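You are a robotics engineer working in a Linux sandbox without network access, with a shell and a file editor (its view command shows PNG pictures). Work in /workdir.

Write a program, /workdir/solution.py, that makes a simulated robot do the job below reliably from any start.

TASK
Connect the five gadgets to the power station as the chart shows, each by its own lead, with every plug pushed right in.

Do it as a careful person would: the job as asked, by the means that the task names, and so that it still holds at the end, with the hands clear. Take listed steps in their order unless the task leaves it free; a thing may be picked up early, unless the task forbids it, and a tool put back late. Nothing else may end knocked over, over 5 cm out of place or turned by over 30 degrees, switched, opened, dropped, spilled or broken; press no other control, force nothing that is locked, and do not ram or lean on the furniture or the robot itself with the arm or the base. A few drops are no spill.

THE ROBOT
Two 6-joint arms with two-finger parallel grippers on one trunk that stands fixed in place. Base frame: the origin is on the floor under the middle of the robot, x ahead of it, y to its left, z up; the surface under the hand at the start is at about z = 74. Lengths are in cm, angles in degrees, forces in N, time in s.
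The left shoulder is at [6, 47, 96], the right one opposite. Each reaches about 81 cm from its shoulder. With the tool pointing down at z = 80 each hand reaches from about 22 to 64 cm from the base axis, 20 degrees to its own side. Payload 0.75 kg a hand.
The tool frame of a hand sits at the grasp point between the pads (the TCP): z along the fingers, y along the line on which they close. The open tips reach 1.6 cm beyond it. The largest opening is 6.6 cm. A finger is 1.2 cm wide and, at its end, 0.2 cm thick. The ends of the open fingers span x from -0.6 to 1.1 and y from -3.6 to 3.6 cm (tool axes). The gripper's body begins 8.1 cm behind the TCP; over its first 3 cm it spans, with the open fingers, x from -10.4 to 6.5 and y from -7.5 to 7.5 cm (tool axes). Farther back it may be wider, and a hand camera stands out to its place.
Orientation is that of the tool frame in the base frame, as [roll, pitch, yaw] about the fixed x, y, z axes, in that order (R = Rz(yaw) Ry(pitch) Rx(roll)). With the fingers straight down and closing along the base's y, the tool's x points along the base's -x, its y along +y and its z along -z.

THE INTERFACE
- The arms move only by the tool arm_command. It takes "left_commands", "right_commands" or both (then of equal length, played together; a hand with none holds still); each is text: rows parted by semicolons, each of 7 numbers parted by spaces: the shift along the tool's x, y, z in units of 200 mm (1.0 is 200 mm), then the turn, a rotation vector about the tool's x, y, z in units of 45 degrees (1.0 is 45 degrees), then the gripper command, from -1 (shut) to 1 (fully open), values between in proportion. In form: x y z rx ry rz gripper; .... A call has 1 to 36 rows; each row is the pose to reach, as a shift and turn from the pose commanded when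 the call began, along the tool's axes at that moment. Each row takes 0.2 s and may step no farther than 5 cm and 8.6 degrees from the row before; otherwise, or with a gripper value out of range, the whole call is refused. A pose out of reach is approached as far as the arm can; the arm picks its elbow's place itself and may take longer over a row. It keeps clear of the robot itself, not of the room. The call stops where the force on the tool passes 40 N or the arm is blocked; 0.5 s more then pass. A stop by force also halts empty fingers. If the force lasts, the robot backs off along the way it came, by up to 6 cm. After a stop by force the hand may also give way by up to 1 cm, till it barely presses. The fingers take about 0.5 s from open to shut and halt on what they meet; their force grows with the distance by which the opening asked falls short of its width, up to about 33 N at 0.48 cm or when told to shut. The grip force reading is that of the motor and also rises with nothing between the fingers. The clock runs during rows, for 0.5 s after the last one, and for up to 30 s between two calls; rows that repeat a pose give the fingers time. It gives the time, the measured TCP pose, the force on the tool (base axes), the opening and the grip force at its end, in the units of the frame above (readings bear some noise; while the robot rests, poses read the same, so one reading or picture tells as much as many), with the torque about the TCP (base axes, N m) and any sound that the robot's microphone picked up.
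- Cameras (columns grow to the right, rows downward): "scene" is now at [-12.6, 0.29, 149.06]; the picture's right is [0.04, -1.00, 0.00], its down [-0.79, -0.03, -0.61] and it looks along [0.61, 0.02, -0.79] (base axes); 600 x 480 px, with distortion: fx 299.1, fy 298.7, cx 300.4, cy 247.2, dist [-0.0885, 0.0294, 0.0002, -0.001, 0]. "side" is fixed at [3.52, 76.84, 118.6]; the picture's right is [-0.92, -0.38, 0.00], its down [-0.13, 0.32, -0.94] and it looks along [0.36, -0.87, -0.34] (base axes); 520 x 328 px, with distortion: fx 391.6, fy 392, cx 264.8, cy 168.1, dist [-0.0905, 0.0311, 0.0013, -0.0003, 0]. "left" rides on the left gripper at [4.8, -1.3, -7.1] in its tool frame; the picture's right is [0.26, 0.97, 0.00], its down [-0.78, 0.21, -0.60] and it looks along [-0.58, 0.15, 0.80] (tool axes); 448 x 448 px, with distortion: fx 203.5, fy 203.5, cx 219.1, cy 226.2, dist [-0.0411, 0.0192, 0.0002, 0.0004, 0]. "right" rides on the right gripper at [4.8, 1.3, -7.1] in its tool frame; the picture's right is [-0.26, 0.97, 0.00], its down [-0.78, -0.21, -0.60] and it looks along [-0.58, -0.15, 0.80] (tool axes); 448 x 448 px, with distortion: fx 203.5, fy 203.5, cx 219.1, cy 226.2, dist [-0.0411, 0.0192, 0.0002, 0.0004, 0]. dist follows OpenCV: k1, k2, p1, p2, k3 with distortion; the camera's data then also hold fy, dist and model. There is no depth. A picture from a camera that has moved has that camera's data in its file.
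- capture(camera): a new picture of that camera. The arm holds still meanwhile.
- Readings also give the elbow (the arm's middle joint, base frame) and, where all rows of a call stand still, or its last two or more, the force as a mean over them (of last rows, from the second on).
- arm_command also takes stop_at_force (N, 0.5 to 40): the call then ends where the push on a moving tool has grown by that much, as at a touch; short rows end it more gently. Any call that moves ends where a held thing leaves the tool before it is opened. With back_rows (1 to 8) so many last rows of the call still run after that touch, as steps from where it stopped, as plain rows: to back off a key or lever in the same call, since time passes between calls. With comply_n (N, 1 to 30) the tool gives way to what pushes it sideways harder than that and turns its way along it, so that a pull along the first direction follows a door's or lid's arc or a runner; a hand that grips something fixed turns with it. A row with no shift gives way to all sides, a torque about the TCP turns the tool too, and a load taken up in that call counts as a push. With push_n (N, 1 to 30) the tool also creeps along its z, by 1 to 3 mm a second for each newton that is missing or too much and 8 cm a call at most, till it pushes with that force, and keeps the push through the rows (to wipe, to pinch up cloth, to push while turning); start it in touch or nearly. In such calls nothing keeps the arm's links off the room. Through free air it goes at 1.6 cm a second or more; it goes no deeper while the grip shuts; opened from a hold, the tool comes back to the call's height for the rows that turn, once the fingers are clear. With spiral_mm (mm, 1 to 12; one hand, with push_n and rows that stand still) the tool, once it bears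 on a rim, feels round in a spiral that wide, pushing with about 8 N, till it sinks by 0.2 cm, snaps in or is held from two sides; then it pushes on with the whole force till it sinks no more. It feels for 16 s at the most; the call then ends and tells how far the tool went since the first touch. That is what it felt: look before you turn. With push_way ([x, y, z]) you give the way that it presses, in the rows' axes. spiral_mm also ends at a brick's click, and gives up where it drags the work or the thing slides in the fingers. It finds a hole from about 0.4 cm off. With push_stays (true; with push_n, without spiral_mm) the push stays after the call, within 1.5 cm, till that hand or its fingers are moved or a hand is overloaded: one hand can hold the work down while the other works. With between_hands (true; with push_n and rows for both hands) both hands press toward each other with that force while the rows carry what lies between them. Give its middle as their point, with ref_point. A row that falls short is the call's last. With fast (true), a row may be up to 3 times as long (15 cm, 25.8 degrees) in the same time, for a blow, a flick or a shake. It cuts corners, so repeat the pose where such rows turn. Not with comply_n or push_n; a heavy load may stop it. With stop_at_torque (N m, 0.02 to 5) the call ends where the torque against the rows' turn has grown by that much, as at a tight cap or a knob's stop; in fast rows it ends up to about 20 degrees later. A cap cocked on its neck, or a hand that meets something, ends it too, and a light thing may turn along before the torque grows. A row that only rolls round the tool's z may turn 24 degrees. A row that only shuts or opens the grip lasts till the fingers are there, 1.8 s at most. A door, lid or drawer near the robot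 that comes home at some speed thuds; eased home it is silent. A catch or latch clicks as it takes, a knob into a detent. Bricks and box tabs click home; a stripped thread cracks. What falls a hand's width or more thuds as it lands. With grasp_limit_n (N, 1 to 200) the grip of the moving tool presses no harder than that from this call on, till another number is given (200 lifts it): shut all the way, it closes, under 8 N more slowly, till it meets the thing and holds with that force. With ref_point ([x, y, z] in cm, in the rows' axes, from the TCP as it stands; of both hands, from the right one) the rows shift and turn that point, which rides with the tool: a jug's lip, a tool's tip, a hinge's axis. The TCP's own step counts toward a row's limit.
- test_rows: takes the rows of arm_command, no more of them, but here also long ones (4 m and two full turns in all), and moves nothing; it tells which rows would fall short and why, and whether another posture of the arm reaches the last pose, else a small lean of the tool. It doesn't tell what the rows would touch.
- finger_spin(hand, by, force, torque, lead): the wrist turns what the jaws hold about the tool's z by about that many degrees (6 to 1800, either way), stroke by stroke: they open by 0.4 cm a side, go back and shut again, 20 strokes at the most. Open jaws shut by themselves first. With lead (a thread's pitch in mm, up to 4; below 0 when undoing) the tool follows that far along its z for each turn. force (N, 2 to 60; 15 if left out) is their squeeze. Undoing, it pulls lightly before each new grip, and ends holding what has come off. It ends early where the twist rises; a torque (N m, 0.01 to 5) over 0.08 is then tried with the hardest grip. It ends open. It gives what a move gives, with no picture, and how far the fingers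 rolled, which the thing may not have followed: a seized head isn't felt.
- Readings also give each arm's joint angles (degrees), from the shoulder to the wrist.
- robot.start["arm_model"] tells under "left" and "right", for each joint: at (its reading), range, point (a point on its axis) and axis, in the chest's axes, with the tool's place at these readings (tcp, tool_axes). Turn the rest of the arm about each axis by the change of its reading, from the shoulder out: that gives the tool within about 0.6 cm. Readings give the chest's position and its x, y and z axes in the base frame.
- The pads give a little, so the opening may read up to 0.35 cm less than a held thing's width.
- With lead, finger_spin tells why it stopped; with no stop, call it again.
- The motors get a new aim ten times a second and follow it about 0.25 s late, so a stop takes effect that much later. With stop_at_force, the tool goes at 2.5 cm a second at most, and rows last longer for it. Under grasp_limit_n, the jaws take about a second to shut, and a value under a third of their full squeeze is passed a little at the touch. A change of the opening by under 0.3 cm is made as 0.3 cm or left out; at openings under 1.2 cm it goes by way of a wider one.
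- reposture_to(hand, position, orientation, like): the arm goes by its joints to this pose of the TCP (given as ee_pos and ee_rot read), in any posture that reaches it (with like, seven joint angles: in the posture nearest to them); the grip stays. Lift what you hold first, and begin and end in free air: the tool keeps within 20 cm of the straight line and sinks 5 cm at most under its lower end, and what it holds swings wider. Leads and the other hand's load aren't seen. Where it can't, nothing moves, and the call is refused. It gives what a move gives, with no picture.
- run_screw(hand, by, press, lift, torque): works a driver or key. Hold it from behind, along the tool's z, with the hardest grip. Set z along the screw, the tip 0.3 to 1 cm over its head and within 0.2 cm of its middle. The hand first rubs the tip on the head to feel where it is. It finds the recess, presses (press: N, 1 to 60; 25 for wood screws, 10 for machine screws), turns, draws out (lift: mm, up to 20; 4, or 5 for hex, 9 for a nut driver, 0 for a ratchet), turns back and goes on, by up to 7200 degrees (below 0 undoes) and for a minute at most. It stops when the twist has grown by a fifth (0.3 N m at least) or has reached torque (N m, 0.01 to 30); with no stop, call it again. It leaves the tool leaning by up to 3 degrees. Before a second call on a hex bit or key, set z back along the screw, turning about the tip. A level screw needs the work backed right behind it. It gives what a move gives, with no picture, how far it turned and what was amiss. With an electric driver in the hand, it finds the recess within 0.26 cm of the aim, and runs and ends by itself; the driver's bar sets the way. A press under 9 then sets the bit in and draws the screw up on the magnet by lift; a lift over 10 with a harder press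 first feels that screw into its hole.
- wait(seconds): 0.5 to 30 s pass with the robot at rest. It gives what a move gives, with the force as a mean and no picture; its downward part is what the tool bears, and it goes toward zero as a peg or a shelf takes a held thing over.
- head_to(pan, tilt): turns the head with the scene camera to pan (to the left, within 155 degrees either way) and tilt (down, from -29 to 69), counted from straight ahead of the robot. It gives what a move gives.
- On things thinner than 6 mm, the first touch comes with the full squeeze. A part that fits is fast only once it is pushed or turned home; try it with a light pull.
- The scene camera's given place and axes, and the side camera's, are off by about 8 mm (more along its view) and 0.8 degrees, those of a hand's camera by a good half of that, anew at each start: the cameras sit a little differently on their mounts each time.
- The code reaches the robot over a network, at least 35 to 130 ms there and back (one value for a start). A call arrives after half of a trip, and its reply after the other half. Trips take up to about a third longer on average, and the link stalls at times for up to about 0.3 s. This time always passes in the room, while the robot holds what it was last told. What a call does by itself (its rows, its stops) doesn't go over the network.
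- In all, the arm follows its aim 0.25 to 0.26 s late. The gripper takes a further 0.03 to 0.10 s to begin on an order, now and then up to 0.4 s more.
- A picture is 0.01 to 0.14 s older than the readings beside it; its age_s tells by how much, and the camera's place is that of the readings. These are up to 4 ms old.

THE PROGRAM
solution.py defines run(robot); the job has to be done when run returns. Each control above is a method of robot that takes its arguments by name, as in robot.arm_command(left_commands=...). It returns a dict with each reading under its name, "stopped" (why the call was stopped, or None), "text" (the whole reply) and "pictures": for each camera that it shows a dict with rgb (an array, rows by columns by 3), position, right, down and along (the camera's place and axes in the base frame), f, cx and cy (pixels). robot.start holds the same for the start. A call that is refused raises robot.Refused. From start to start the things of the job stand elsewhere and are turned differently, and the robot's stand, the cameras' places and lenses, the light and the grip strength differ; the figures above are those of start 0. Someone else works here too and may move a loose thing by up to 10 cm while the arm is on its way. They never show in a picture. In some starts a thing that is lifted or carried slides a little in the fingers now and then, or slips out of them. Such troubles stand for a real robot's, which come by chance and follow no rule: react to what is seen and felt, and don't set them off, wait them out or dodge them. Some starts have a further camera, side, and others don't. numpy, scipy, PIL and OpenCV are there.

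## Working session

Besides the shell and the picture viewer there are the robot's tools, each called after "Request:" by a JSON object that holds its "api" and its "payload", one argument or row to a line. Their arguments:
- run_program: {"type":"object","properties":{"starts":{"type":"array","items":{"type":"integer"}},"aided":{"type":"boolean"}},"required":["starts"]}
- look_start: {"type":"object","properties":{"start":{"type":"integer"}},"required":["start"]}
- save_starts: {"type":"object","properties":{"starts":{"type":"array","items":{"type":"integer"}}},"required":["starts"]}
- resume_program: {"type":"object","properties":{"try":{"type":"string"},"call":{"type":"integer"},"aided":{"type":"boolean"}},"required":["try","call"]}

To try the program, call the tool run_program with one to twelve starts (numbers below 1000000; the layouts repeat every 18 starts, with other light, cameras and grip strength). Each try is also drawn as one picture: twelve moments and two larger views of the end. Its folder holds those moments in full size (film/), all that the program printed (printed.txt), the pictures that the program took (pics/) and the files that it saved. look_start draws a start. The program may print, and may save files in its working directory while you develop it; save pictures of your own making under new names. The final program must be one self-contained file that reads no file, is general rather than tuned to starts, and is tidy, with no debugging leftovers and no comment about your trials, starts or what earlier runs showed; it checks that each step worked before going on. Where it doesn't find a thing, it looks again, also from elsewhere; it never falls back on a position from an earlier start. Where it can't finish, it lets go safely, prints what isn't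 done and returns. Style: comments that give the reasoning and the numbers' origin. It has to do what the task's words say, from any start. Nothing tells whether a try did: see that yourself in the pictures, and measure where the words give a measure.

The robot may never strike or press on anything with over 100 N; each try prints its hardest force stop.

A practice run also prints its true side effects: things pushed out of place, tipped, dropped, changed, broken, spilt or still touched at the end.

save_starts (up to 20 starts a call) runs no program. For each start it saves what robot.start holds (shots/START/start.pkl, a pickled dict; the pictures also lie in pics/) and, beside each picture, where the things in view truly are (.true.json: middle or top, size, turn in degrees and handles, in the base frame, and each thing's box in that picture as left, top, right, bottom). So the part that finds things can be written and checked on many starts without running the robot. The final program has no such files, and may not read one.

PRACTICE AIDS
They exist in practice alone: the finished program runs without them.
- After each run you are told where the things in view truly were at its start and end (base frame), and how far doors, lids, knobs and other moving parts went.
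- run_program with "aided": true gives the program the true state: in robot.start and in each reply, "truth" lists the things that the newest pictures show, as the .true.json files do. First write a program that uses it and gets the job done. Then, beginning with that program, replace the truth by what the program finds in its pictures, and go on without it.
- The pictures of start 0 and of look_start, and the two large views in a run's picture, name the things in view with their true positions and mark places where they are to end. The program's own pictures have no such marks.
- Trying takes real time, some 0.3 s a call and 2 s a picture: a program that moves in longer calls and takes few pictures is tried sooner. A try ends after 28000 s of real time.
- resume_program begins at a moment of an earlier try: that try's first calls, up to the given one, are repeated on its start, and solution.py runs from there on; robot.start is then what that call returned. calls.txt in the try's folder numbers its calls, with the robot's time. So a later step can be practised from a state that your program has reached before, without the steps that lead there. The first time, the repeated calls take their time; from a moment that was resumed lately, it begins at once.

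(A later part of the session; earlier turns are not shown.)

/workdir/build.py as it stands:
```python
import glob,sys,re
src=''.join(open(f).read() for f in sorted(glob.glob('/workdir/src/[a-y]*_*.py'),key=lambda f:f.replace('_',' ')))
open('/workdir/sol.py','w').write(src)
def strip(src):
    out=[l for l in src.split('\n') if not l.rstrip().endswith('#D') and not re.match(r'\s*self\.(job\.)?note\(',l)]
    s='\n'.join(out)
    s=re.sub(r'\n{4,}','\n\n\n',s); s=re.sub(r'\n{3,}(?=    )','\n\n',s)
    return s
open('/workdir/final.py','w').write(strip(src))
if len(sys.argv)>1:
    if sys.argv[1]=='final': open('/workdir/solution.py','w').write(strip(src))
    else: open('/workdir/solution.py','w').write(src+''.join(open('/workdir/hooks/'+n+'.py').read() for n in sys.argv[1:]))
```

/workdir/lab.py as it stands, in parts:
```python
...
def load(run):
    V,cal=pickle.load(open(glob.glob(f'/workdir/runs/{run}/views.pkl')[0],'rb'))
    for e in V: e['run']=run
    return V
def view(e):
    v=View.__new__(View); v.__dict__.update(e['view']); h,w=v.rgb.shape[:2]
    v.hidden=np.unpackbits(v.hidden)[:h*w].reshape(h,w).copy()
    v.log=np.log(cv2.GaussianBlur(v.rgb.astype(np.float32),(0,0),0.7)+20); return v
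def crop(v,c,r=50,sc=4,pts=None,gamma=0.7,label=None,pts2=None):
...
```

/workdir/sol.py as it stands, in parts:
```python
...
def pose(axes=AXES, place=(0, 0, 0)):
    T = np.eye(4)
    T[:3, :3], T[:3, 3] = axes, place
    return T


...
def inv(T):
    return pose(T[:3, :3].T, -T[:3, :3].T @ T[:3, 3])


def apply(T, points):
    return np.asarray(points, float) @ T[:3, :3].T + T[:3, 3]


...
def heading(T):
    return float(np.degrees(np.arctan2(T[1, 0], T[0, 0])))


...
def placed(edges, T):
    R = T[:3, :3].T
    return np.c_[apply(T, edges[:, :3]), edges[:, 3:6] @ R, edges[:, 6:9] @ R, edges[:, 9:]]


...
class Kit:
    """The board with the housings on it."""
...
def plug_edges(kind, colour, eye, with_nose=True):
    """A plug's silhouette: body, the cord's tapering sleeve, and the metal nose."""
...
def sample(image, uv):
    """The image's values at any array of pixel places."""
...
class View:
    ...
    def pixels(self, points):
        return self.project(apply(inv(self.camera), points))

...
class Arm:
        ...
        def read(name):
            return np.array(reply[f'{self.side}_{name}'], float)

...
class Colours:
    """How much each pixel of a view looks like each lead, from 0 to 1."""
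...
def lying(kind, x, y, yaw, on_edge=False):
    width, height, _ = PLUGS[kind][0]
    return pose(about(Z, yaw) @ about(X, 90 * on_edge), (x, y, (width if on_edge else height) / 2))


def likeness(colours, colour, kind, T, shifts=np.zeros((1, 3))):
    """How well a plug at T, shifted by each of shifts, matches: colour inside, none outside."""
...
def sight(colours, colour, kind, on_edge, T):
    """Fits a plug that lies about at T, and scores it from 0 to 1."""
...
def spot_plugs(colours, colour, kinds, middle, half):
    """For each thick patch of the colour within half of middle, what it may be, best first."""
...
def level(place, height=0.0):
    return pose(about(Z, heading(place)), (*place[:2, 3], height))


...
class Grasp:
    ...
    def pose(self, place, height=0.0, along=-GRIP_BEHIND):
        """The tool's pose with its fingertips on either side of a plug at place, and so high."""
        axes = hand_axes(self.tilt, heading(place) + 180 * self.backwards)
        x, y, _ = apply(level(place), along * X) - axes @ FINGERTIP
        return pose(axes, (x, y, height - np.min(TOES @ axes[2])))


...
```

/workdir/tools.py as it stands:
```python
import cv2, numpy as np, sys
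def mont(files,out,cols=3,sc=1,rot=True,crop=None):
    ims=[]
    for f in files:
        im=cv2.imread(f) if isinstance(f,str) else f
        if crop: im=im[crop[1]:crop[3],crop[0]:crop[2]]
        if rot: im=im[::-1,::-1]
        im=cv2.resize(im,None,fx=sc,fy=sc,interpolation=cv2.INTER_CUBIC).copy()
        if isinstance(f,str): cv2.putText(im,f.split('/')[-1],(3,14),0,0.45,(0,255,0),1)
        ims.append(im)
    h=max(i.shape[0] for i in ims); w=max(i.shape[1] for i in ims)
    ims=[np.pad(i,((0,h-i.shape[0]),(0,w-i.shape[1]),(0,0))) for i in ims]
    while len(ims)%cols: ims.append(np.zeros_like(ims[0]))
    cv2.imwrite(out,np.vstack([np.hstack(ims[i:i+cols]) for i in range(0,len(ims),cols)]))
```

```bash
cd /workdir && head -c 1500 runs/047_start10800/log.txt >/dev/null; sed -n 1,400p runs/047_start10800/log.txt | grep -E "^\[(5[0-9]|6[0-9])\]" | cut -c1-200 | head -60; cat tmp/tp2.py
```

```text
[54] park right [ 0.03  0.26  0.02  0.3   0.1  -0.2 ]
[56] overview 266 354
[56] housing station 74 84
[56] housing speaker 33 42
[56] housing clock 43 62
[56] housing fan 35 42
[56] housing night light 32 42
[56] housing battery 28 38
[56] survey rew 1,-11 -3 | reb 1,-16 0 | yew 1,30 177 | yef 0,24 -2 | blw 0,11 -0 | blb 1,16 -3 | whw 1,-24 -5 | whf 1,-30 -2 | puw 1,3 1 | puf 1,-3 1
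[58] board 153 176 [-0.03  0.02 -0.03  0.01  0.2   0.03]
[58] patch [('wide', 0.92), ('flat', 0.59), ('wide', 0.52), ('flat', 0.46)] [0.91 2.97 0.46] -0.47
[58] patch [('flat', 0.92), ('flat', 0.61), ('wide', 0.61), ('wide', 0.6)] [ 0.91 -2.88  0.43] -0.18
[58] spot
[58] carry purple small plug right 15 [  2. -20.   0.   0.] room 2.75 cost 4.58 
[60] board 122 139 [ 0.01 -0.01 -0.02 -0.04  0.04 -0.06]
[60] patch [('flat', 0.9), ('wide', 0.7), ('flat', 0.58), ('wide', 0.49)] [ 0.94 -2.91  0.43] -0.68
[60] spot
[60] cords purple small plug 2.0
[62] nudge [ 0.    0.08  0.17  0.33 -0.15 -0.15]
[63] low 40 55 [-0.02  0.02  0.03  1.52 -0.18  0.2 ]
[64] nudge [-0.01 -0.1  -0.   -0.25 -0.03 -0.05]
[65] nudge [ 0.04 -0.07 -0.09 -0.35 -0.04 -0.11]
[66] nudge [ 0.04  0.31  0.35  0.69 -0.09  0.24]
[69] grip -0.15 -0.18 -0.18 1.25 1.19
from lab import *
# tp2.py per cols RUN:A:B ...
ims=[]
for a in sys.argv[3:]:
    r,A,B=a.split(':'); ims+=[top(e,int(sys.argv[1])) for e in load(r) if e['tag']=='survey' and int(A)<=e['n']<=int(B)]
mont(ims,'tmp/b.png',int(sys.argv[2]),1,rot=False)
```

```bash
cd /workdir && cat lab.py | head -60; cat tmp/full.py; grep -E "^\[(30[3-9]|31[0-9]|320)\]" runs/047_start10809/log.txt | grep -v housing | cut -c1-220
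```

```text
import sys; sys.path.insert(0,'/workdir')
import importlib, sol
from sol import *
import pickle, glob, time
from tools import mont
np.set_printoptions(precision=2,suppress=True,linewidth=170)
def load(run):
    V,cal=pickle.load(open(glob.glob(f'/workdir/runs/{run}/views.pkl')[0],'rb'))
    for e in V: e['run']=run
    return V
def view(e):
    v=View.__new__(View); v.__dict__.update(e['view']); h,w=v.rgb.shape[:2]
    v.hidden=np.unpackbits(v.hidden)[:h*w].reshape(h,w).copy()
    v.log=np.log(cv2.GaussianBlur(v.rgb.astype(np.float32),(0,0),0.7)+20); return v
def crop(v,c,r=50,sc=4,pts=None,gamma=0.7,label=None,pts2=None):
    c=np.round(c).astype(int); im=np.pad(v.rgb,((300,300),(300,300),(0,0)))[c[1]+300-r:c[1]+300+r,c[0]+300-r:c[0]+300+r]
    im=cv2.resize((255*(im[:,:,::-1]/255.)**gamma).astype(np.uint8),None,fx=sc,fy=sc,interpolation=cv2.INTER_CUBIC)
    for P,col in ((pts,(0,255,0)),(pts2,(255,255,0))):
        if P is not None:
            for p in P: cv2.circle(im,tuple(np.round((p-c+r+.5)*sc-.5).astype(int)),1,col,-1)
    im=im[::-1,::-1].copy()
    if label: cv2.putText(im,label,(3,14),0,0.45,(0,255,0),1)
    return im
HOME=[('yellow','wide',29.9),('yellow','flat',24.1),('black','wide',16.4),('black','barrel',10.6),('purple','wide',2.9),('purple','flat',-2.9),('red','wide',-10.6),('red','barrel',-16.4),('white','wide',-24.1),('white','flat',-29.9)]
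def top(e,per=6,x0=-21,x1=17,y=40,label=None):
    v=view(e); xs=np.arange(x1,x0,-1/per); ys=np.arange(y,-y,-1/per)
    P=np.stack(np.meshgrid(xs,ys,[0.3],indexing='ij'),-1)[:,:,0]; uv=v.pixels(P)
    im=sample(v.rgb,uv)[...,::-1]*((apply(inv(v.camera),P)[...,2]>2)[...,None]); im=(255*(im/255.)**0.85).astype(np.uint8).copy()
    cv2.putText(im,label or str(e['n']),(3,14),0,0.45,(0,0,0),2); return im
def tops(run,out='tmp/b.png',cols=3,sel=slice(None),per=6):
    mont([top(e,per) for e in load(run) if e['tag']=='survey'][sel],out,cols,1,rot=False)
from lab import *
run=sys.argv[1]; ns=[int(a) for a in sys.argv[2:]]
ims=[]
for e in load(run):
    if e['n'] in ns and e['tag'] in('spot','low'):
        v=view(e); im=v.rgb[...,::-1].copy(); cv2.putText(im,str(e['n']),(3,14),0,0.5,(0,0,255),2); ims.append(im)
        c=Colours(v,Kit()); m=(255*c.of(e['plug'].split()[0])).astype(np.uint8); ims.append(cv2.cvtColor(m,cv2.COLOR_GRAY2BGR))
mont(ims,'tmp/b.png',4,1,rot=False)
[303] overview 263 354
[303] survey yew 1,30 178 | yef 1,24 178 | blw -1,16 -2 | blb -10,6 0 | whw 1,-24 -1 | whf 1,-30 -2 | puf -2,-20 0
[305] board 196 219 [ 0.04  0.03 -0.02  0.04  0.05  0.06]
[305] patch [('barrel', 0.88), ('wide', 0.55), ('wide', 0.5)] [-9.5   5.95  0.57] -20.82
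[305] spot
[305] carry black small plug right 15 [ 2.  -0.5  0.   0. ] room 2.97 cost 1.84 
[306] park left [-0.19 -0.09 -0.36 -0.6   0.5   0.3 ]
[308] board 147 200 [-0.02 -0.06  0.11 -0.37 -0.17 -0.25]
[308] patch [('wide', 0.81), ('wide', 0.56), ('barrel', 0.55)] [-9.73  6.02  0.84] -20.01
[308] spot
[308] Setback the black small plug no longer lies as it did
[309] park right [ 0.18  0.11 -0.03  0.2  -0.   -0.1 ]
[309] CK {}
[311] overview 263 354
[311] survey yew 1,30 178 | yef 1,24 178 | blw -10,6 -20 | blb -1,16 -5 | whw 1,-24 -1 | whf 1,-30 -2 | puf -2,-20 0
[313] board 111 135 [-0.02 -0.    0.   -0.01 -0.04  0.08]
[313] patch [('wide', 0.98), ('barrel', 0.67), ('wide', 0.54)] [-0.79 16.3   0.39] -2.58
[313] spot
[314] park left [ 0.   -0.18 -0.19 -0.8   0.2   0.2 ]
[316] overview 261 354
[316] survey yew 1,30 178 | yef 1,24 178 | blw -10,6 -20 | blb -1,16 -5 | whw 1,-24 -1 | whf 1,-30 -2 | puf -2,-20 0
[318] board 197 212 [ 0.05  0.01 -0.02 -0.    0.06  0.07]
[318] patch [('barrel', 0.86), ('wide', 0.7), ('wide', 0.56)] [-9.48  5.94  0.57] -20.4
[318] spot
[320] board 78 95 [ 0.02 -0.02  0.04 -0.03 -0.12  0.09]
[320] patch [('flat', 0.9), ('wide', 0.69), ('wide', 0.62), ('flat', 0.62)] [ 0.88 24.03  0.38] -0.39
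[320] patch [('wide', 0.86), ('flat', 0.63), ('flat', 0.44), ('wide', 0.43)] [ 0.84 29.9   0.45] -0.46
[320] spot
[320] direct yellow wide plug left 18 0.82
```

```bash
cd /workdir && cat > tmp/x1.py <<'E'
from lab import *
V=load('047_start10809')
e=[e for e in V if e['n']==308 and e['tag']=='spot'][0]
v=view(e); c=Colours(v,Kit())
ims=[]
for kind,oe,T in (('barrel',False,lying('barrel',-9.5,5.95,-20.8)),('barrel',False,lying('barrel',-9.7,6.0,-20.8)),('barrel',False,lying('barrel',-10,6.1,-20.8)),('wide',True,lying('wide',-9.73,6.02,-20,True))):
    s=sight(c,'black',kind,oe,T); print(kind,s.score,s.pose[:3,3],heading(s.pose), likeness(c,'black',kind,s.pose))
    eye=apply(inv(s.pose),v.camera[:3,3]); P=v.pixels(placed(plug_edges(kind,'black',eye),s.pose)[:,:3])
    ims.append(crop(v,v.pixels(s.pose[:3,3]),45,4,P))
mont(ims,'tmp/b.png',4,1,rot=False)
for p in spot_plugs(c,'black',['barrel','wide'],(-9.5,5.95),3):
    for s in p: print(s.kind,s.score,s.pose[:3,3],heading(s.pose))
E
python3 build.py >/dev/null; ./py tmp/x1.py
```

```text
barrel 0.90073454 [-9.39  5.81  0.59] -22.407083451492568 [0.98]
barrel 0.9061477 [-9.4   5.81  0.6 ] -22.49602945295945 [0.98]
barrel 0.67181987 [-9.78  5.95  0.58] -21.887565107247436 [0.8]
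wide 0.7968925 [-9.73  6.02  0.84] -21.078282837306663 [0.95]
barrel 0.89362115 [-9.38  5.81  0.58] -22.285709029463927
wide 0.81330293 [-9.73  6.01  0.84] -19.981451852233242
wide 0.5356848 [-9.21  6.    0.44] -15.038610033955061
```

View /workdir/tmp/b.png

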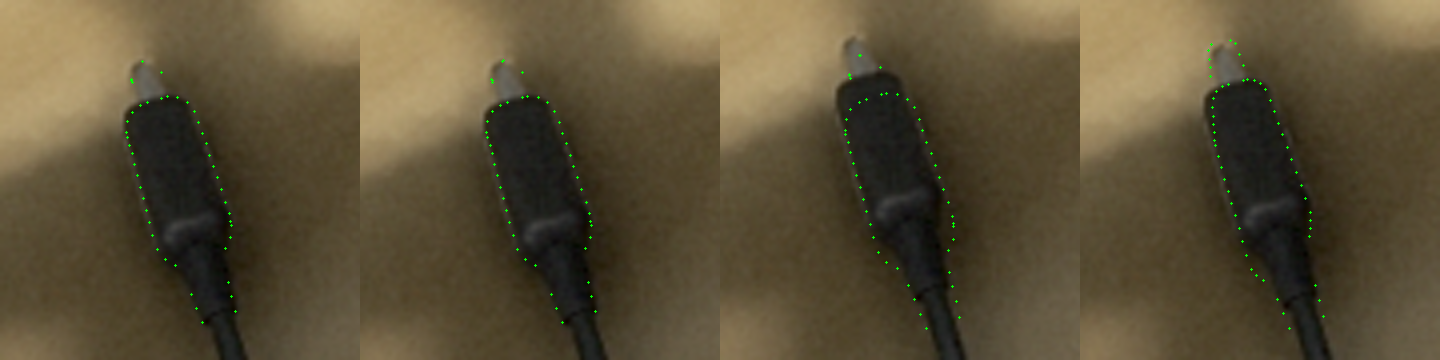

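```bash
cd /workdir && ls runs/047_start10800 | head -20; sed -n 545,550p runs/047_start10800/calls.txt | cut -c1-250; cat src/rec*.py 2>/dev/null | head -5; ls src dev* 2>/dev/null; cat build.py; for r in runs/04[67]_*; do echo -n "$r "; grep -c "\] drag" $r/log.txt; done | awk '$2>0' | tr '\n' ';'
```

```text
calls.txt
ck.pkl
film
film.png
log.txt
pics
printed.txt
solution.py
views.pkl
545 746.9 s arm_command
546 747.8 s arm_command
547 750.2 s arm_command
548 751.9 s arm_command
549 753.2 s arm_command
550 755.2 s arm_command
dev.py
dev2.py

src:
a_geom.py
b_things.py
c_view.py
d_arm.py
e_plugs.py
f2_chart.py
f_plug.py
g_job.py
h_find.py
i_grip.py
j_insert.py
k_plan.py
l_run.py
import glob,sys,re
src=''.join(open(f).read() for f in sorted(glob.glob('/workdir/src/[a-y]*_*.py'),key=lambda f:f.replace('_',' ')))
open('/workdir/sol.py','w').write(src)
def strip(src):
    out=[l for l in src.split('\n') if not l.rstrip().endswith('#D') and not re.match(r'\s*self\.(job\.)?note\(',l)]
    s='\n'.join(out)
    s=re.sub(r'\n{4,}','\n\n\n',s); s=re.sub(r'\n{3,}(?=    )','\n\n',s)
    return s
open('/workdir/final.py','w').write(strip(src))
if len(sys.argv)>1:
    if sys.argv[1]=='final': open('/workdir/solution.py','w').write(strip(src))
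    else: open('/workdir/solution.py','w').write(src+''.join(open('/workdir/hooks/'+n+'.py').read() for n in sys.argv[1:]))
runs/046_start9002 3;runs/046_start9007 5;runs/046_start9008 14;runs/046_start9015 1;runs/046_start9016 1;runs/047_start10800 3;runs/047_start10801 1;runs/047_start10807 1;runs/047_start10809 3;runs/047_start10810 1;
```

```bash
cd /workdir && cat > tmp/x2.py <<'E'
from lab import *
import re
ims=[]
for run in sorted(glob.glob('runs/04[67]_*')):
    log=open(run+'/log.txt').read(); ds=re.findall(r'\[(\d+)\] drag (\w+ \w+) plug (\S+) \[(.*)\]',log)
    if not ds: continue
    V=load(run.split('/')[1])
    for n,name,along,sh in ds:
        e=[e for e in V if e['n']==int(n) and e['tag']=='spot'][0]; v=view(e)
        T=level(e['pose']); sh=np.array(sh.split(),float)
        st=np.arange(7,-7,-1/14); P=np.stack(np.meshgrid(T[0,3]+st,T[1,3]+st,[0.4],indexing='ij'),-1)[:,:,0]
        im=(255*(sample(v.rgb,v.pixels(P))[...,::-1]/255.)**0.7).astype(np.uint8).copy()
        px=lambda p: (int((7-(p[1]-T[1,3]))*14),int((7-(p[0]-T[0,3]))*14))
        g=apply(T,np.array([float(along),0,0])); cv2.arrowedLine(im,px(g),px(g+T[:3,:3]@sh),(0,255,0),1)
        cv2.putText(im,f'{run[14:]} {n} {name[0]}{name.split()[1][0]}',(2,12),0,0.4,(255,0,0),1); ims.append(im)
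mont(ims,'tmp/b.png',7,1,rot=False)
E
./py tmp/x2.py
```

```text
Traceback (most recent call last):
  File "/workdir/tmp/x2.py", line 10, in <module>
    T=level(e['pose']); sh=np.array(sh.split(),float)
            ~^^^^^^^^
KeyError: 'pose'
```

```bash
cd /workdir && cat hooks/rec.py; ls hooks; cat src/d_arm.py
```

```text
# ---- development hooks
import pickle, time
np.set_printoptions(precision=2,suppress=True,linewidth=170)
class Rec:
    def __init__(s,robot): s.r=robot; s.start=robot.start; s.truth={}; s.fresh={}; s.n=0; s.t=0; s.Refused=robot.Refused; s.take(robot.start)
    def take(s,o):
        if 'truth' in o: s.fresh={t['name']:t for t in o['truth']}; s.truth.update(s.fresh)
        s.t=o.get('time',s.t)
    def __getattr__(s,k):
        f=getattr(s.r,k)
        def g(**kw):
            o=f(**kw); s.n+=1
            if k=='capture': s.take(o)
            s.t=o.get('time',s.t)
            if o.get('stopped'): print(f'[{s.n}] STOP',o['stopped'][:400],file=LOGF)
            for l in o['text'].split('\n'):
                if 'heard' in l or 'out of reach' in l: print(f'[{s.n}]',l[:170],file=LOGF)
                if 'heard' in l and 'snap' not in l: print(f'  [{s.n}]',l[:100])
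            return o
        return g
VIEWS=[];SEQ=[]
def truth_board(job):
    if 'charging board' not in job.robot.truth: return job.board
    b=job.robot.truth['charging board']; return pose(about(Z,(b['yaw']+180)%180-90),(*b['centre'][:2],74.9))
def truth_in_board(job,name,fresh=True):
    t=(job.robot.fresh if fresh else job.robot.truth).get(name)
    if t is None: return None
    T=inv(truth_board(job))@pose(about(Z,t['yaw']+90),t['centre']); return T,t
def keep(job,view,tag,**kw):
    d=dict(view.__dict__); d.pop('log',None); d['hidden']=np.packbits(d['hidden'])
    VIEWS.append(dict(tag=tag,n=job.robot.n,view=d,truth=dict(job.robot.fresh),tboard=truth_board(job) if job.robot.truth else None,**kw))
def dump(job):
    pickle.dump((VIEWS,[(a.errors,a.mount) for a in job.arms]),open('views.pkl','wb'))
LOGF=open('log.txt','w')
def note(self,*a,view=None,plug=None,**kw):
    a=[np.round(x,2) if isinstance(x,(float,np.floating)) else x for x in a]
    if view is not None:
        arm=[x for x in self.arms if not x.parked]
        keep(self,view,a[0],plug=plug and plug.name,kind=plug and plug.kind,mount=arm[0].mount if arm else None,side=arm[0].side if arm else None,board=self.board,ppose=plug and plug.pose,seated=[(p.colour,p.kind,p.housing.name,p.port) for p in self.plugs if p.state!='loose'],**kw)
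        r=plug and self.robot.truth and truth_in_board(self,plug.name)
        if r and a[0] in('spot','low') and plug.pose is not None: a+=['err',(plug.pose-r[0])[:3,3],round((heading(plug.pose)-heading(r[0])+90)%180-90),r[1]['tilt'],r[1]['foot_top_z']]
        if r and 'held' in kw: T=view.tool@kw['held']; a+=['err',(T-r[0])[:3,3],round(np.degrees(np.arccos(T[2,0]))-r[1]['tilt'],1)]
        if a[0]=='survey':
            a+=[' | '.join(f"{p.name[:2]}{p.kind[0]} {p.pose[0,3]:.0f},{p.pose[1,3]:.0f} {heading(p.pose):.0f}" for p in self.plugs if p.state=='loose' and p.pose is not None)]
            if self.robot.truth: a+=['B',truth_board(self)[:2,3],round(heading(truth_board(self)))]
    print(f'[{self.robot.n}]',*a,file=LOGF,flush=True)
    if a[0] in ('board moved','housing moved','drag','push again','regrip') or (a[0]=='result' and a[2]!='home'): print(f'[{self.robot.n}]',*a[:3])
    if a[0] in('direct','carry'): SEQ.append(a[1][0]+a[1].split()[1][0]+('' if a[0]=='direct' else '~'))
Job.note=note

CK={}
def state(job):
    g=lambda o,ks:{k:getattr(o,k) for k in ks}
    return dict(job=g(job,('board','drift','head_error','snaps','pops')),arms=[g(a,('errors','mount','given_mount','command','opening','parked','model','chest','shoulder','held'))|{'plug':a.plug and a.plug.name} for a in job.arms],
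      housings=[h.pose for h in job.kit.housings],plugs=[{k:v for k,v in p.__dict__.items() if k not in('housing','mate')}|{'housing':p.housing.name} for p in job.plugs])
def checkpoint(job,**kw):
    CK[job.robot.n]=pickle.dumps(state(job)|kw); pickle.dump(CK,open('ck.pkl','wb')); print(f'[{job.robot.n}] CK',kw,file=LOGF,flush=True)
def restore(robot):
    st=pickle.loads(RESUME[1]); robot.start['arm_model']={s:a['model'] for s,a in zip(('left','right'),st['arms'])}
    o=robot.wait(seconds=0.5)
    for k in o:
        if k!='pictures': robot.start[k]=o[k]
    fake=dict(right=(1,0,0),down=(0,1,0),along=(0,0,1),position=(0,0,0)); robot.start['pictures']=dict(left=fake,right=fake)
    job=Job(Rec(robot)); job.robot.n=RESUME[0]+1; job.__dict__.update(st['job']); H={h.name:h for h in job.kit.housings}
    for h,p in zip(job.kit.housings,st['housings']): h.pose=p
    for d in st['plugs']:
        p=Plug(d['colour'],H[d['housing']],d['port']); p.__dict__.update({k:v for k,v in d.items() if k!='housing'}); job.plugs.append(p); p.state={'home':'in'}.get(p.state,p.state)
    for p in job.plugs: p.mate=[q for q in job.plugs if q.colour==p.colour and q is not p][0]
    for a,d in zip(job.arms,st['arms']):
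        a.__dict__.update(d); a.plug=([p for p in job.plugs if p.name==d['plug']] or [None])[0]
    return job,st
Job.checkpoint=checkpoint
RESUME=None
again.py
aid.py
body2.py
bodymap.py
fric.py
lay.py
main.py
parktest.py
plan.py
pop.py
px.py
px0.py
rec.py
roll.py
# ------------------------------------------------------------------ the arms

JOINTS = [0, 1, 3, 4, 5, 6]     # the third reading is no joint
# Joint stiffness in N m per radian, from how far the tool trails its command under load.
STIFFNESS = np.array([170, 220, 260, 100, 155, 40.0])
# What is fitted for an arm, with its likely size: six joint zero errors (degrees), a shift
# of the shoulder, and a shift of the finger model on the wrist.
ERROR_MEAN = np.r_[np.zeros(9), 0.14, 0, 0.2]
ERROR_SIGMA = np.r_[np.full(6, 3.0), 1.5, 1.5, 1.0, 0.08, 0.08, 0.08]
# Upper arm and forearm add up to 60.6 cm; a nearly straight arm steers poorly.
LONGEST_REACH = 58.5
# The robot keeps upright fingertips beyond this x, as it reads them, and so its hand off its
# body. Tilted ones must stay out by 0.3 of the wrist's setback more, and as the hand is wide,
# turning it helps only from 50 degrees on (all mapped with test_rows).
NEAREST_X = 25.1
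# Heights of the TCP on its way. A held plug passes just over those that are in, so as to lift
# little cord; open fingers pass over a twisted cord too, which can curl up 7 cm high.
CARRY_HEIGHT, EMPTY_HEIGHT = 8.5, 13.0
TILTS = np.arange(0, 38)        # beyond these, the hand's camera would come near the board


class Arm:
    """One arm, with the calibration that turns its readings into true poses."""

    def __init__(self, job, side):
        start = job.robot.start
        self.job, self.side, self.sign = job, side, 1 if side == 'left' else -1
        self.model = start['arm_model'][side]
        self.chest = pose(squared_up(np.array(start['chest axes']).T), start['chest position'])
        self.shoulder = apply(self.chest, self.model['point'][1])
        self.errors = ERROR_MEAN.copy()
        self.take_readings(start)
        self.command, self.opening = self.reading, FULL_OPENING
        self.given_mount = self.mount = inv(self.reading) @ camera_pose(start['pictures'][side])
        self.parked = False
        self.plug = self.held = None    # what it holds, and that plug's pose in the tool's frame

    def take_readings(self, reply):
        def read(name):
            return np.array(reply[f'{self.side}_{name}'], float)

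        axes = Rotation.from_euler('xyz', read('ee_rot'), degrees=True).as_matrix()
        self.reading = pose(axes, read('ee_pos'))
        self.angles = read('joint angles')[JOINTS]
        self.gap = float(read('finger_gap'))

    # -- kinematics, in the base frame

    def chain(self, angles):
        """The tool's pose, and each joint's axis and a point on it."""
        T, axes, points = self.chest, [], []
        for k, angle in zip(JOINTS, angles):
            axis, point = unit(self.model['axis'][k]), np.array(self.model['point'][k])
            axes.append(T[:3, :3] @ axis)
            points.append(apply(T, point))
            R = about(axis, angle - self.model['at'][k])
            T = T @ pose(R, point - R @ point)
        tool = pose(squared_up(np.array(self.model['tool_axes']).T), self.model['tcp'])
        return T @ tool, np.array(axes), np.array(points)

    def jacobian(self, angles):
        """The tool's pose, and its step for one degree of each joint."""
        T, axes, points = self.chain(angles)
        return T, np.radians(np.c_[np.cross(axes, T[:3, 3] - points), axes].T)

    def angles_for(self, target):
        angles, scale = self.angles.copy(), np.array([1, 1, 1, 20, 20, 20])
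        for _ in range(25):
            T, J = self.jacobian(angles)
            J *= scale[:, None]
            change = np.linalg.solve(J.T @ J + 1e-4 * np.eye(6), J.T @ (step_to(T, target) * scale))
            angles += change / max(1, norm(change) / 20)
            if norm(change) < 0.05:
                break
        return angles

    def correction(self, angles, errors):
        return at(*errors[6:9]) @ self.chain(angles + errors[:6])[0] @ inv(self.chain(angles)[0])

    def truly(self, reading, angles, errors=None):
        errors = self.errors if errors is None else errors
        return self.correction(angles, errors) @ reading @ at(*errors[9:])

    def give(self, point, force):
        """The step by which a command has to lead for the arm to press so at a tool point."""
        T, axes, points = self.chain(self.angles)
        levers = np.cross(axes, apply(T, point) - points) / 100
        R = self.job.board[:3, :3]
        bend = levers @ (R @ force) / STIFFNESS
        return np.r_[bend @ np.cross(axes, T[:3, 3] - points) @ R, bend @ axes @ R]

    # -- poses in the board's frame

    def tool(self):
        return inv(self.job.board) @ self.truly(self.reading, self.angles)

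    def reading_for(self, target):
        wanted = reading = self.job.board @ target @ at(*-self.errors[9:])
        for _ in range(2):
            reading = inv(self.correction(self.angles_for(reading), self.errors)) @ wanted
        return reading

    def to_shoulder(self, wrists):
        return apply(inv(self.job.board), self.shoulder + self.errors[6:9]) - wrists

    def within_reach(self, target, reach=LONGEST_REACH - 2):
        """The target, drawn level towards the shoulder as far as it has to be."""
        way = self.to_shoulder(apply(target, WRIST))
        return at(*max(norm(way) - reach, 0) * unit(way * (1, 1, 0))) @ target

    def strain(self, places, margin=0.0):
        """The cost of having the fingertips at each place (x, y, z, yaw) with each of TILTS.

        Tilting draws the wrist back and so adds reach, but the pads then cover less of a plug.
        """
        x, y, z, yaw = np.moveaxis(np.asarray(places, float)[..., None], -2, 0)
        length, yaw, tilt = norm(FINGERTIP - WRIST), np.radians(yaw), np.radians(TILTS)
        back = length * np.sin(tilt)
        wrists = np.stack([x - back * np.cos(yaw), y - back * np.sin(yaw),
                           z + length * np.cos(tilt)], -1)
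        out = -self.to_shoulder(wrists)
        nearest = NEAREST_X - self.reading_for(pose(hand_axes(15), -10 * X))[0, 3] - 10
        spare = np.minimum(LONGEST_REACH - np.linalg.norm(out, axis=-1),
                           x - 0.3 * back * np.clip(1.6 * np.cos(yaw), -1, 1) - nearest) - margin
        # The last joint ends at 175 degrees; tilting adds up to 25 to this estimate of it.
        twist = np.degrees(np.abs(yaw - np.arctan2(out[..., 1], out[..., 0])))
        cost = np.abs(TILTS - 15) / 15 + np.maximum(3 - spare, 0) ** 2 / 4
        return np.where((spare < 0) | (twist > 150) | (np.abs(yaw) > 3), np.inf, cost)

    # -- moving

    def send(self, commands, opening=None, pace=3.0, rest=1, **options):
        """Plays a path of commanded poses. Tells whether it ran to its end."""
        self.opening = self.opening if opening is None else opening
        grip = np.clip(2 * self.opening / FULL_OPENING - 1, -1, 1)
        path, last = [], self.command
        for command in commands:
            step = step_to(last, command)
            count = int(max(norm(step[:3]) / pace, np.degrees(norm(step[3:])) / 7)) + 1
            path += [moved(last, step * (k + 1) / count) for k in range(count)]
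            last = command
        path += [last] * rest
        self.parked = False
        for first in range(0, len(path), 36):
            part = path[first:first + 36]
            rows = [step_to(np.eye(4), inv(self.command) @ T) for T in part]
            text = ';'.join(' '.join(f'{v:.5f}' for v in (*r[:3] / 20, *r[3:] * 4 / np.pi, grip))
                            for r in rows)
            reply = self.job.call('arm_command', **{f'{self.side}_commands': text}, **options)
            self.take_readings(reply)
            self.command = part[-1]
            if reply['stopped']:
                self.command = self.reading     # the robot goes on from where the tool got to
                return False
            short = re.search(r'\(row (\d+):.*?short by ([\d.]+) cm and ([\d.]+) deg', reply['text'])
            if short:       # it ends with that row, and goes on from the nearest pose in reach
                asked = part[int(short[1]) - 1]
                back = unit(step_to(asked, self.reading).reshape(2, 3))
                back *= [[float(short[2])], [np.radians(float(short[3]))]]
                self.command = moved(asked, back.ravel())
                missing = step_to(self.command, path[-1])
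                return norm(missing[:3]) < 3 and norm(missing[3:]) < 0.1
        return True

    def move(self, *targets, **how):
        """Goes through true poses in free air; the tool may come to rest 1 cm off."""
        if not self.send([self.reading_for(T) for T in targets], **how):
            raise Setback(f'the {self.side} arm was stopped on its way')

    def stepped(self, command, step):
        """A command with a step added that is given in the board's axes."""
        R = self.job.board[:3, :3]
        return moved(command, np.r_[R @ step[:3], R @ step[3:]])

    def shift(self, step, **how):
        return self.send([self.stepped(self.command, step)], **how)

    def nudge(self, target, gain=1.0):
        """Moves on by what is still missing, which takes out sag and friction.

        Friction holds the shoulder till its command has turned back by over 2 degrees, or 2 cm
        at the tool. So fine moves go down or outward, which both lower the upper arm, and what
        would raise it is left to the other joints, at the price of a slight tilt.
        """
        step = step_to(self.tool(), target) * gain
        J = np.kron(np.eye(2), self.job.board[:3, :3].T) @ self.jacobian(self.angles)[1]
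        if np.linalg.solve(J, step)[1] * J[2, 1] > 0:
            J, weight = np.delete(J, 1, 1), np.array([1, 1, 1, 6, 6, 6])
            step = J @ np.linalg.lstsq(J * weight[:, None], step * weight, rcond=None)[0]
        if not self.shift(step):
            raise Setback(f'the {self.side} arm met something')
        self.job.note('nudge', step_to(self.tool(), target) * (1, 1, 1, 57, 57, 57))

    def reach(self, target, within=0.15):
        for _ in range(4):
            self.nudge(target)
            if norm(step_to(self.tool(), target)[:3]) < within:
                break

    def toe_height(self):
        return apply(self.tool(), TOES)[:, 2].min()

    def set_opening(self, opening, **options):
        self.send([], opening, rest=3, **options)

    def touch_down(self):
        """Presses the fingertips on the board with 9 N. Returns the height that this reads as."""
        down = by(0, 0, -max(self.toe_height(), 0.3)) + self.give(FINGERTIP, -9 * Z)
        if not self.shift(down, pace=0.4, rest=3):
            raise Setback(f'the {self.side} hand met something on the board')
        return self.toe_height()

    def raised(self, tool):
        height = CARRY_HEIGHT if self.plug else EMPTY_HEIGHT
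        return self.within_reach(at(0, 0, max(height - tool[2, 3], 0)) @ tool, LONGEST_REACH)

    def rise(self):
        """Straight up with the fingers as they are: opening would sweep plugs aside."""
        if self.job.board is not None and self.tool()[2, 3] < CARRY_HEIGHT - 2.5:
            self.send([self.reading_for(self.raised(at(-0.5, 0, 0) @ self.tool()))], pace=2)

    def park(self):
        """Out to its own side, clear of the other arm and of the head's view."""
        if not self.parked:
            self.rise()
            place = pose(hand_axes(0), (28, 40 * self.sign, 98))
            self.parked = self.send([place], FULL_OPENING, pace=4)
            # Sag and friction leave up to 1 cm and 2 degrees. More means that the robot's own
            # command is no longer the one kept here.
            off = step_to(self.command, self.reading)
            self.job.note('park', self.side, off * (1, 1, 1, 57, 57, 57))
            if self.parked and (norm(off[:3]) > 1.6 or norm(off[3:]) > np.radians(3.5)):
                self.command = self.reading

    # -- seeing

    def look(self):
        view = self.job.picture(self.side)
        view.reading, view.angles, view.gap = view.given @ inv(self.given_mount), self.angles, self.gap
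        self.place_view(view)
        return view

    def place_view(self, view):
        view.tool = inv(self.job.board) @ self.truly(view.reading, view.angles)
        view.camera = view.tool @ self.mount
        self.hide_fingers(view, (1, -1))

    def hide_fingers(self, view, sides):
        view.hidden[:] = 0
        for hull, side in itertools.product(FINGER_HULLS, sides):
            view.hide(apply(inv(self.mount), (hull + view.gap / 2 * Y) * (1, side, 1)), 2)

    def fit_mount(self, views):
        """Finds the camera's true place on the hand from the outline of the fingers."""
        fingers, cov = np.eye(4), spread(0.55, 0.35, lever=-self.given_mount[:3, 3])
        for k, view in enumerate(views):
            view.camera = self.given_mount
            view.hidden[:] = 0
            model = lambda eye, gap=view.gap: finger_edges(gap)
            found = view.fit(model, fingers, cov) if k else view.search(model, fingers, cov, 12000)
            if found.share < 0.6:
                return False
            fingers, cov = found.pose, found.cov
        self.mount = inv(fingers) @ self.given_mount
        return True

    def fit_errors(self, views):
        """Fits the errors to the cameras' poses that the board's edges gave.

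        Returns each view's misfit in units of what the model leaves, 0.08 cm and 0.3 degrees.
        """
        scale = np.r_[np.full(3, 1 / 0.08), np.full(3, 1 / np.radians(0.3))]

        def misfits(errors):
            return np.array([step_to(self.truly(v.reading, v.angles, errors) @ self.mount,
                                     self.job.board @ v.measured) * scale for v in views])

        def residuals(errors):
            miss = misfits(errors)
            size = np.linalg.norm(miss, axis=1, keepdims=True)
            soft = miss / (1 + (size / 3) ** 2) ** 0.3      # one wrong view must not rule
            return np.r_[soft.ravel(), (errors - ERROR_MEAN) / ERROR_SIGMA]

        self.errors = least_squares(residuals, self.errors, x_scale=ERROR_SIGMA, max_nfev=20).x
        return np.linalg.norm(misfits(self.errors), axis=1)
```

```bash
cd /workdir && sed -i "s/e\['pose'\]/e['ppose']/" tmp/x2.py && ./py tmp/x2.py
```

```text
(no output)
```

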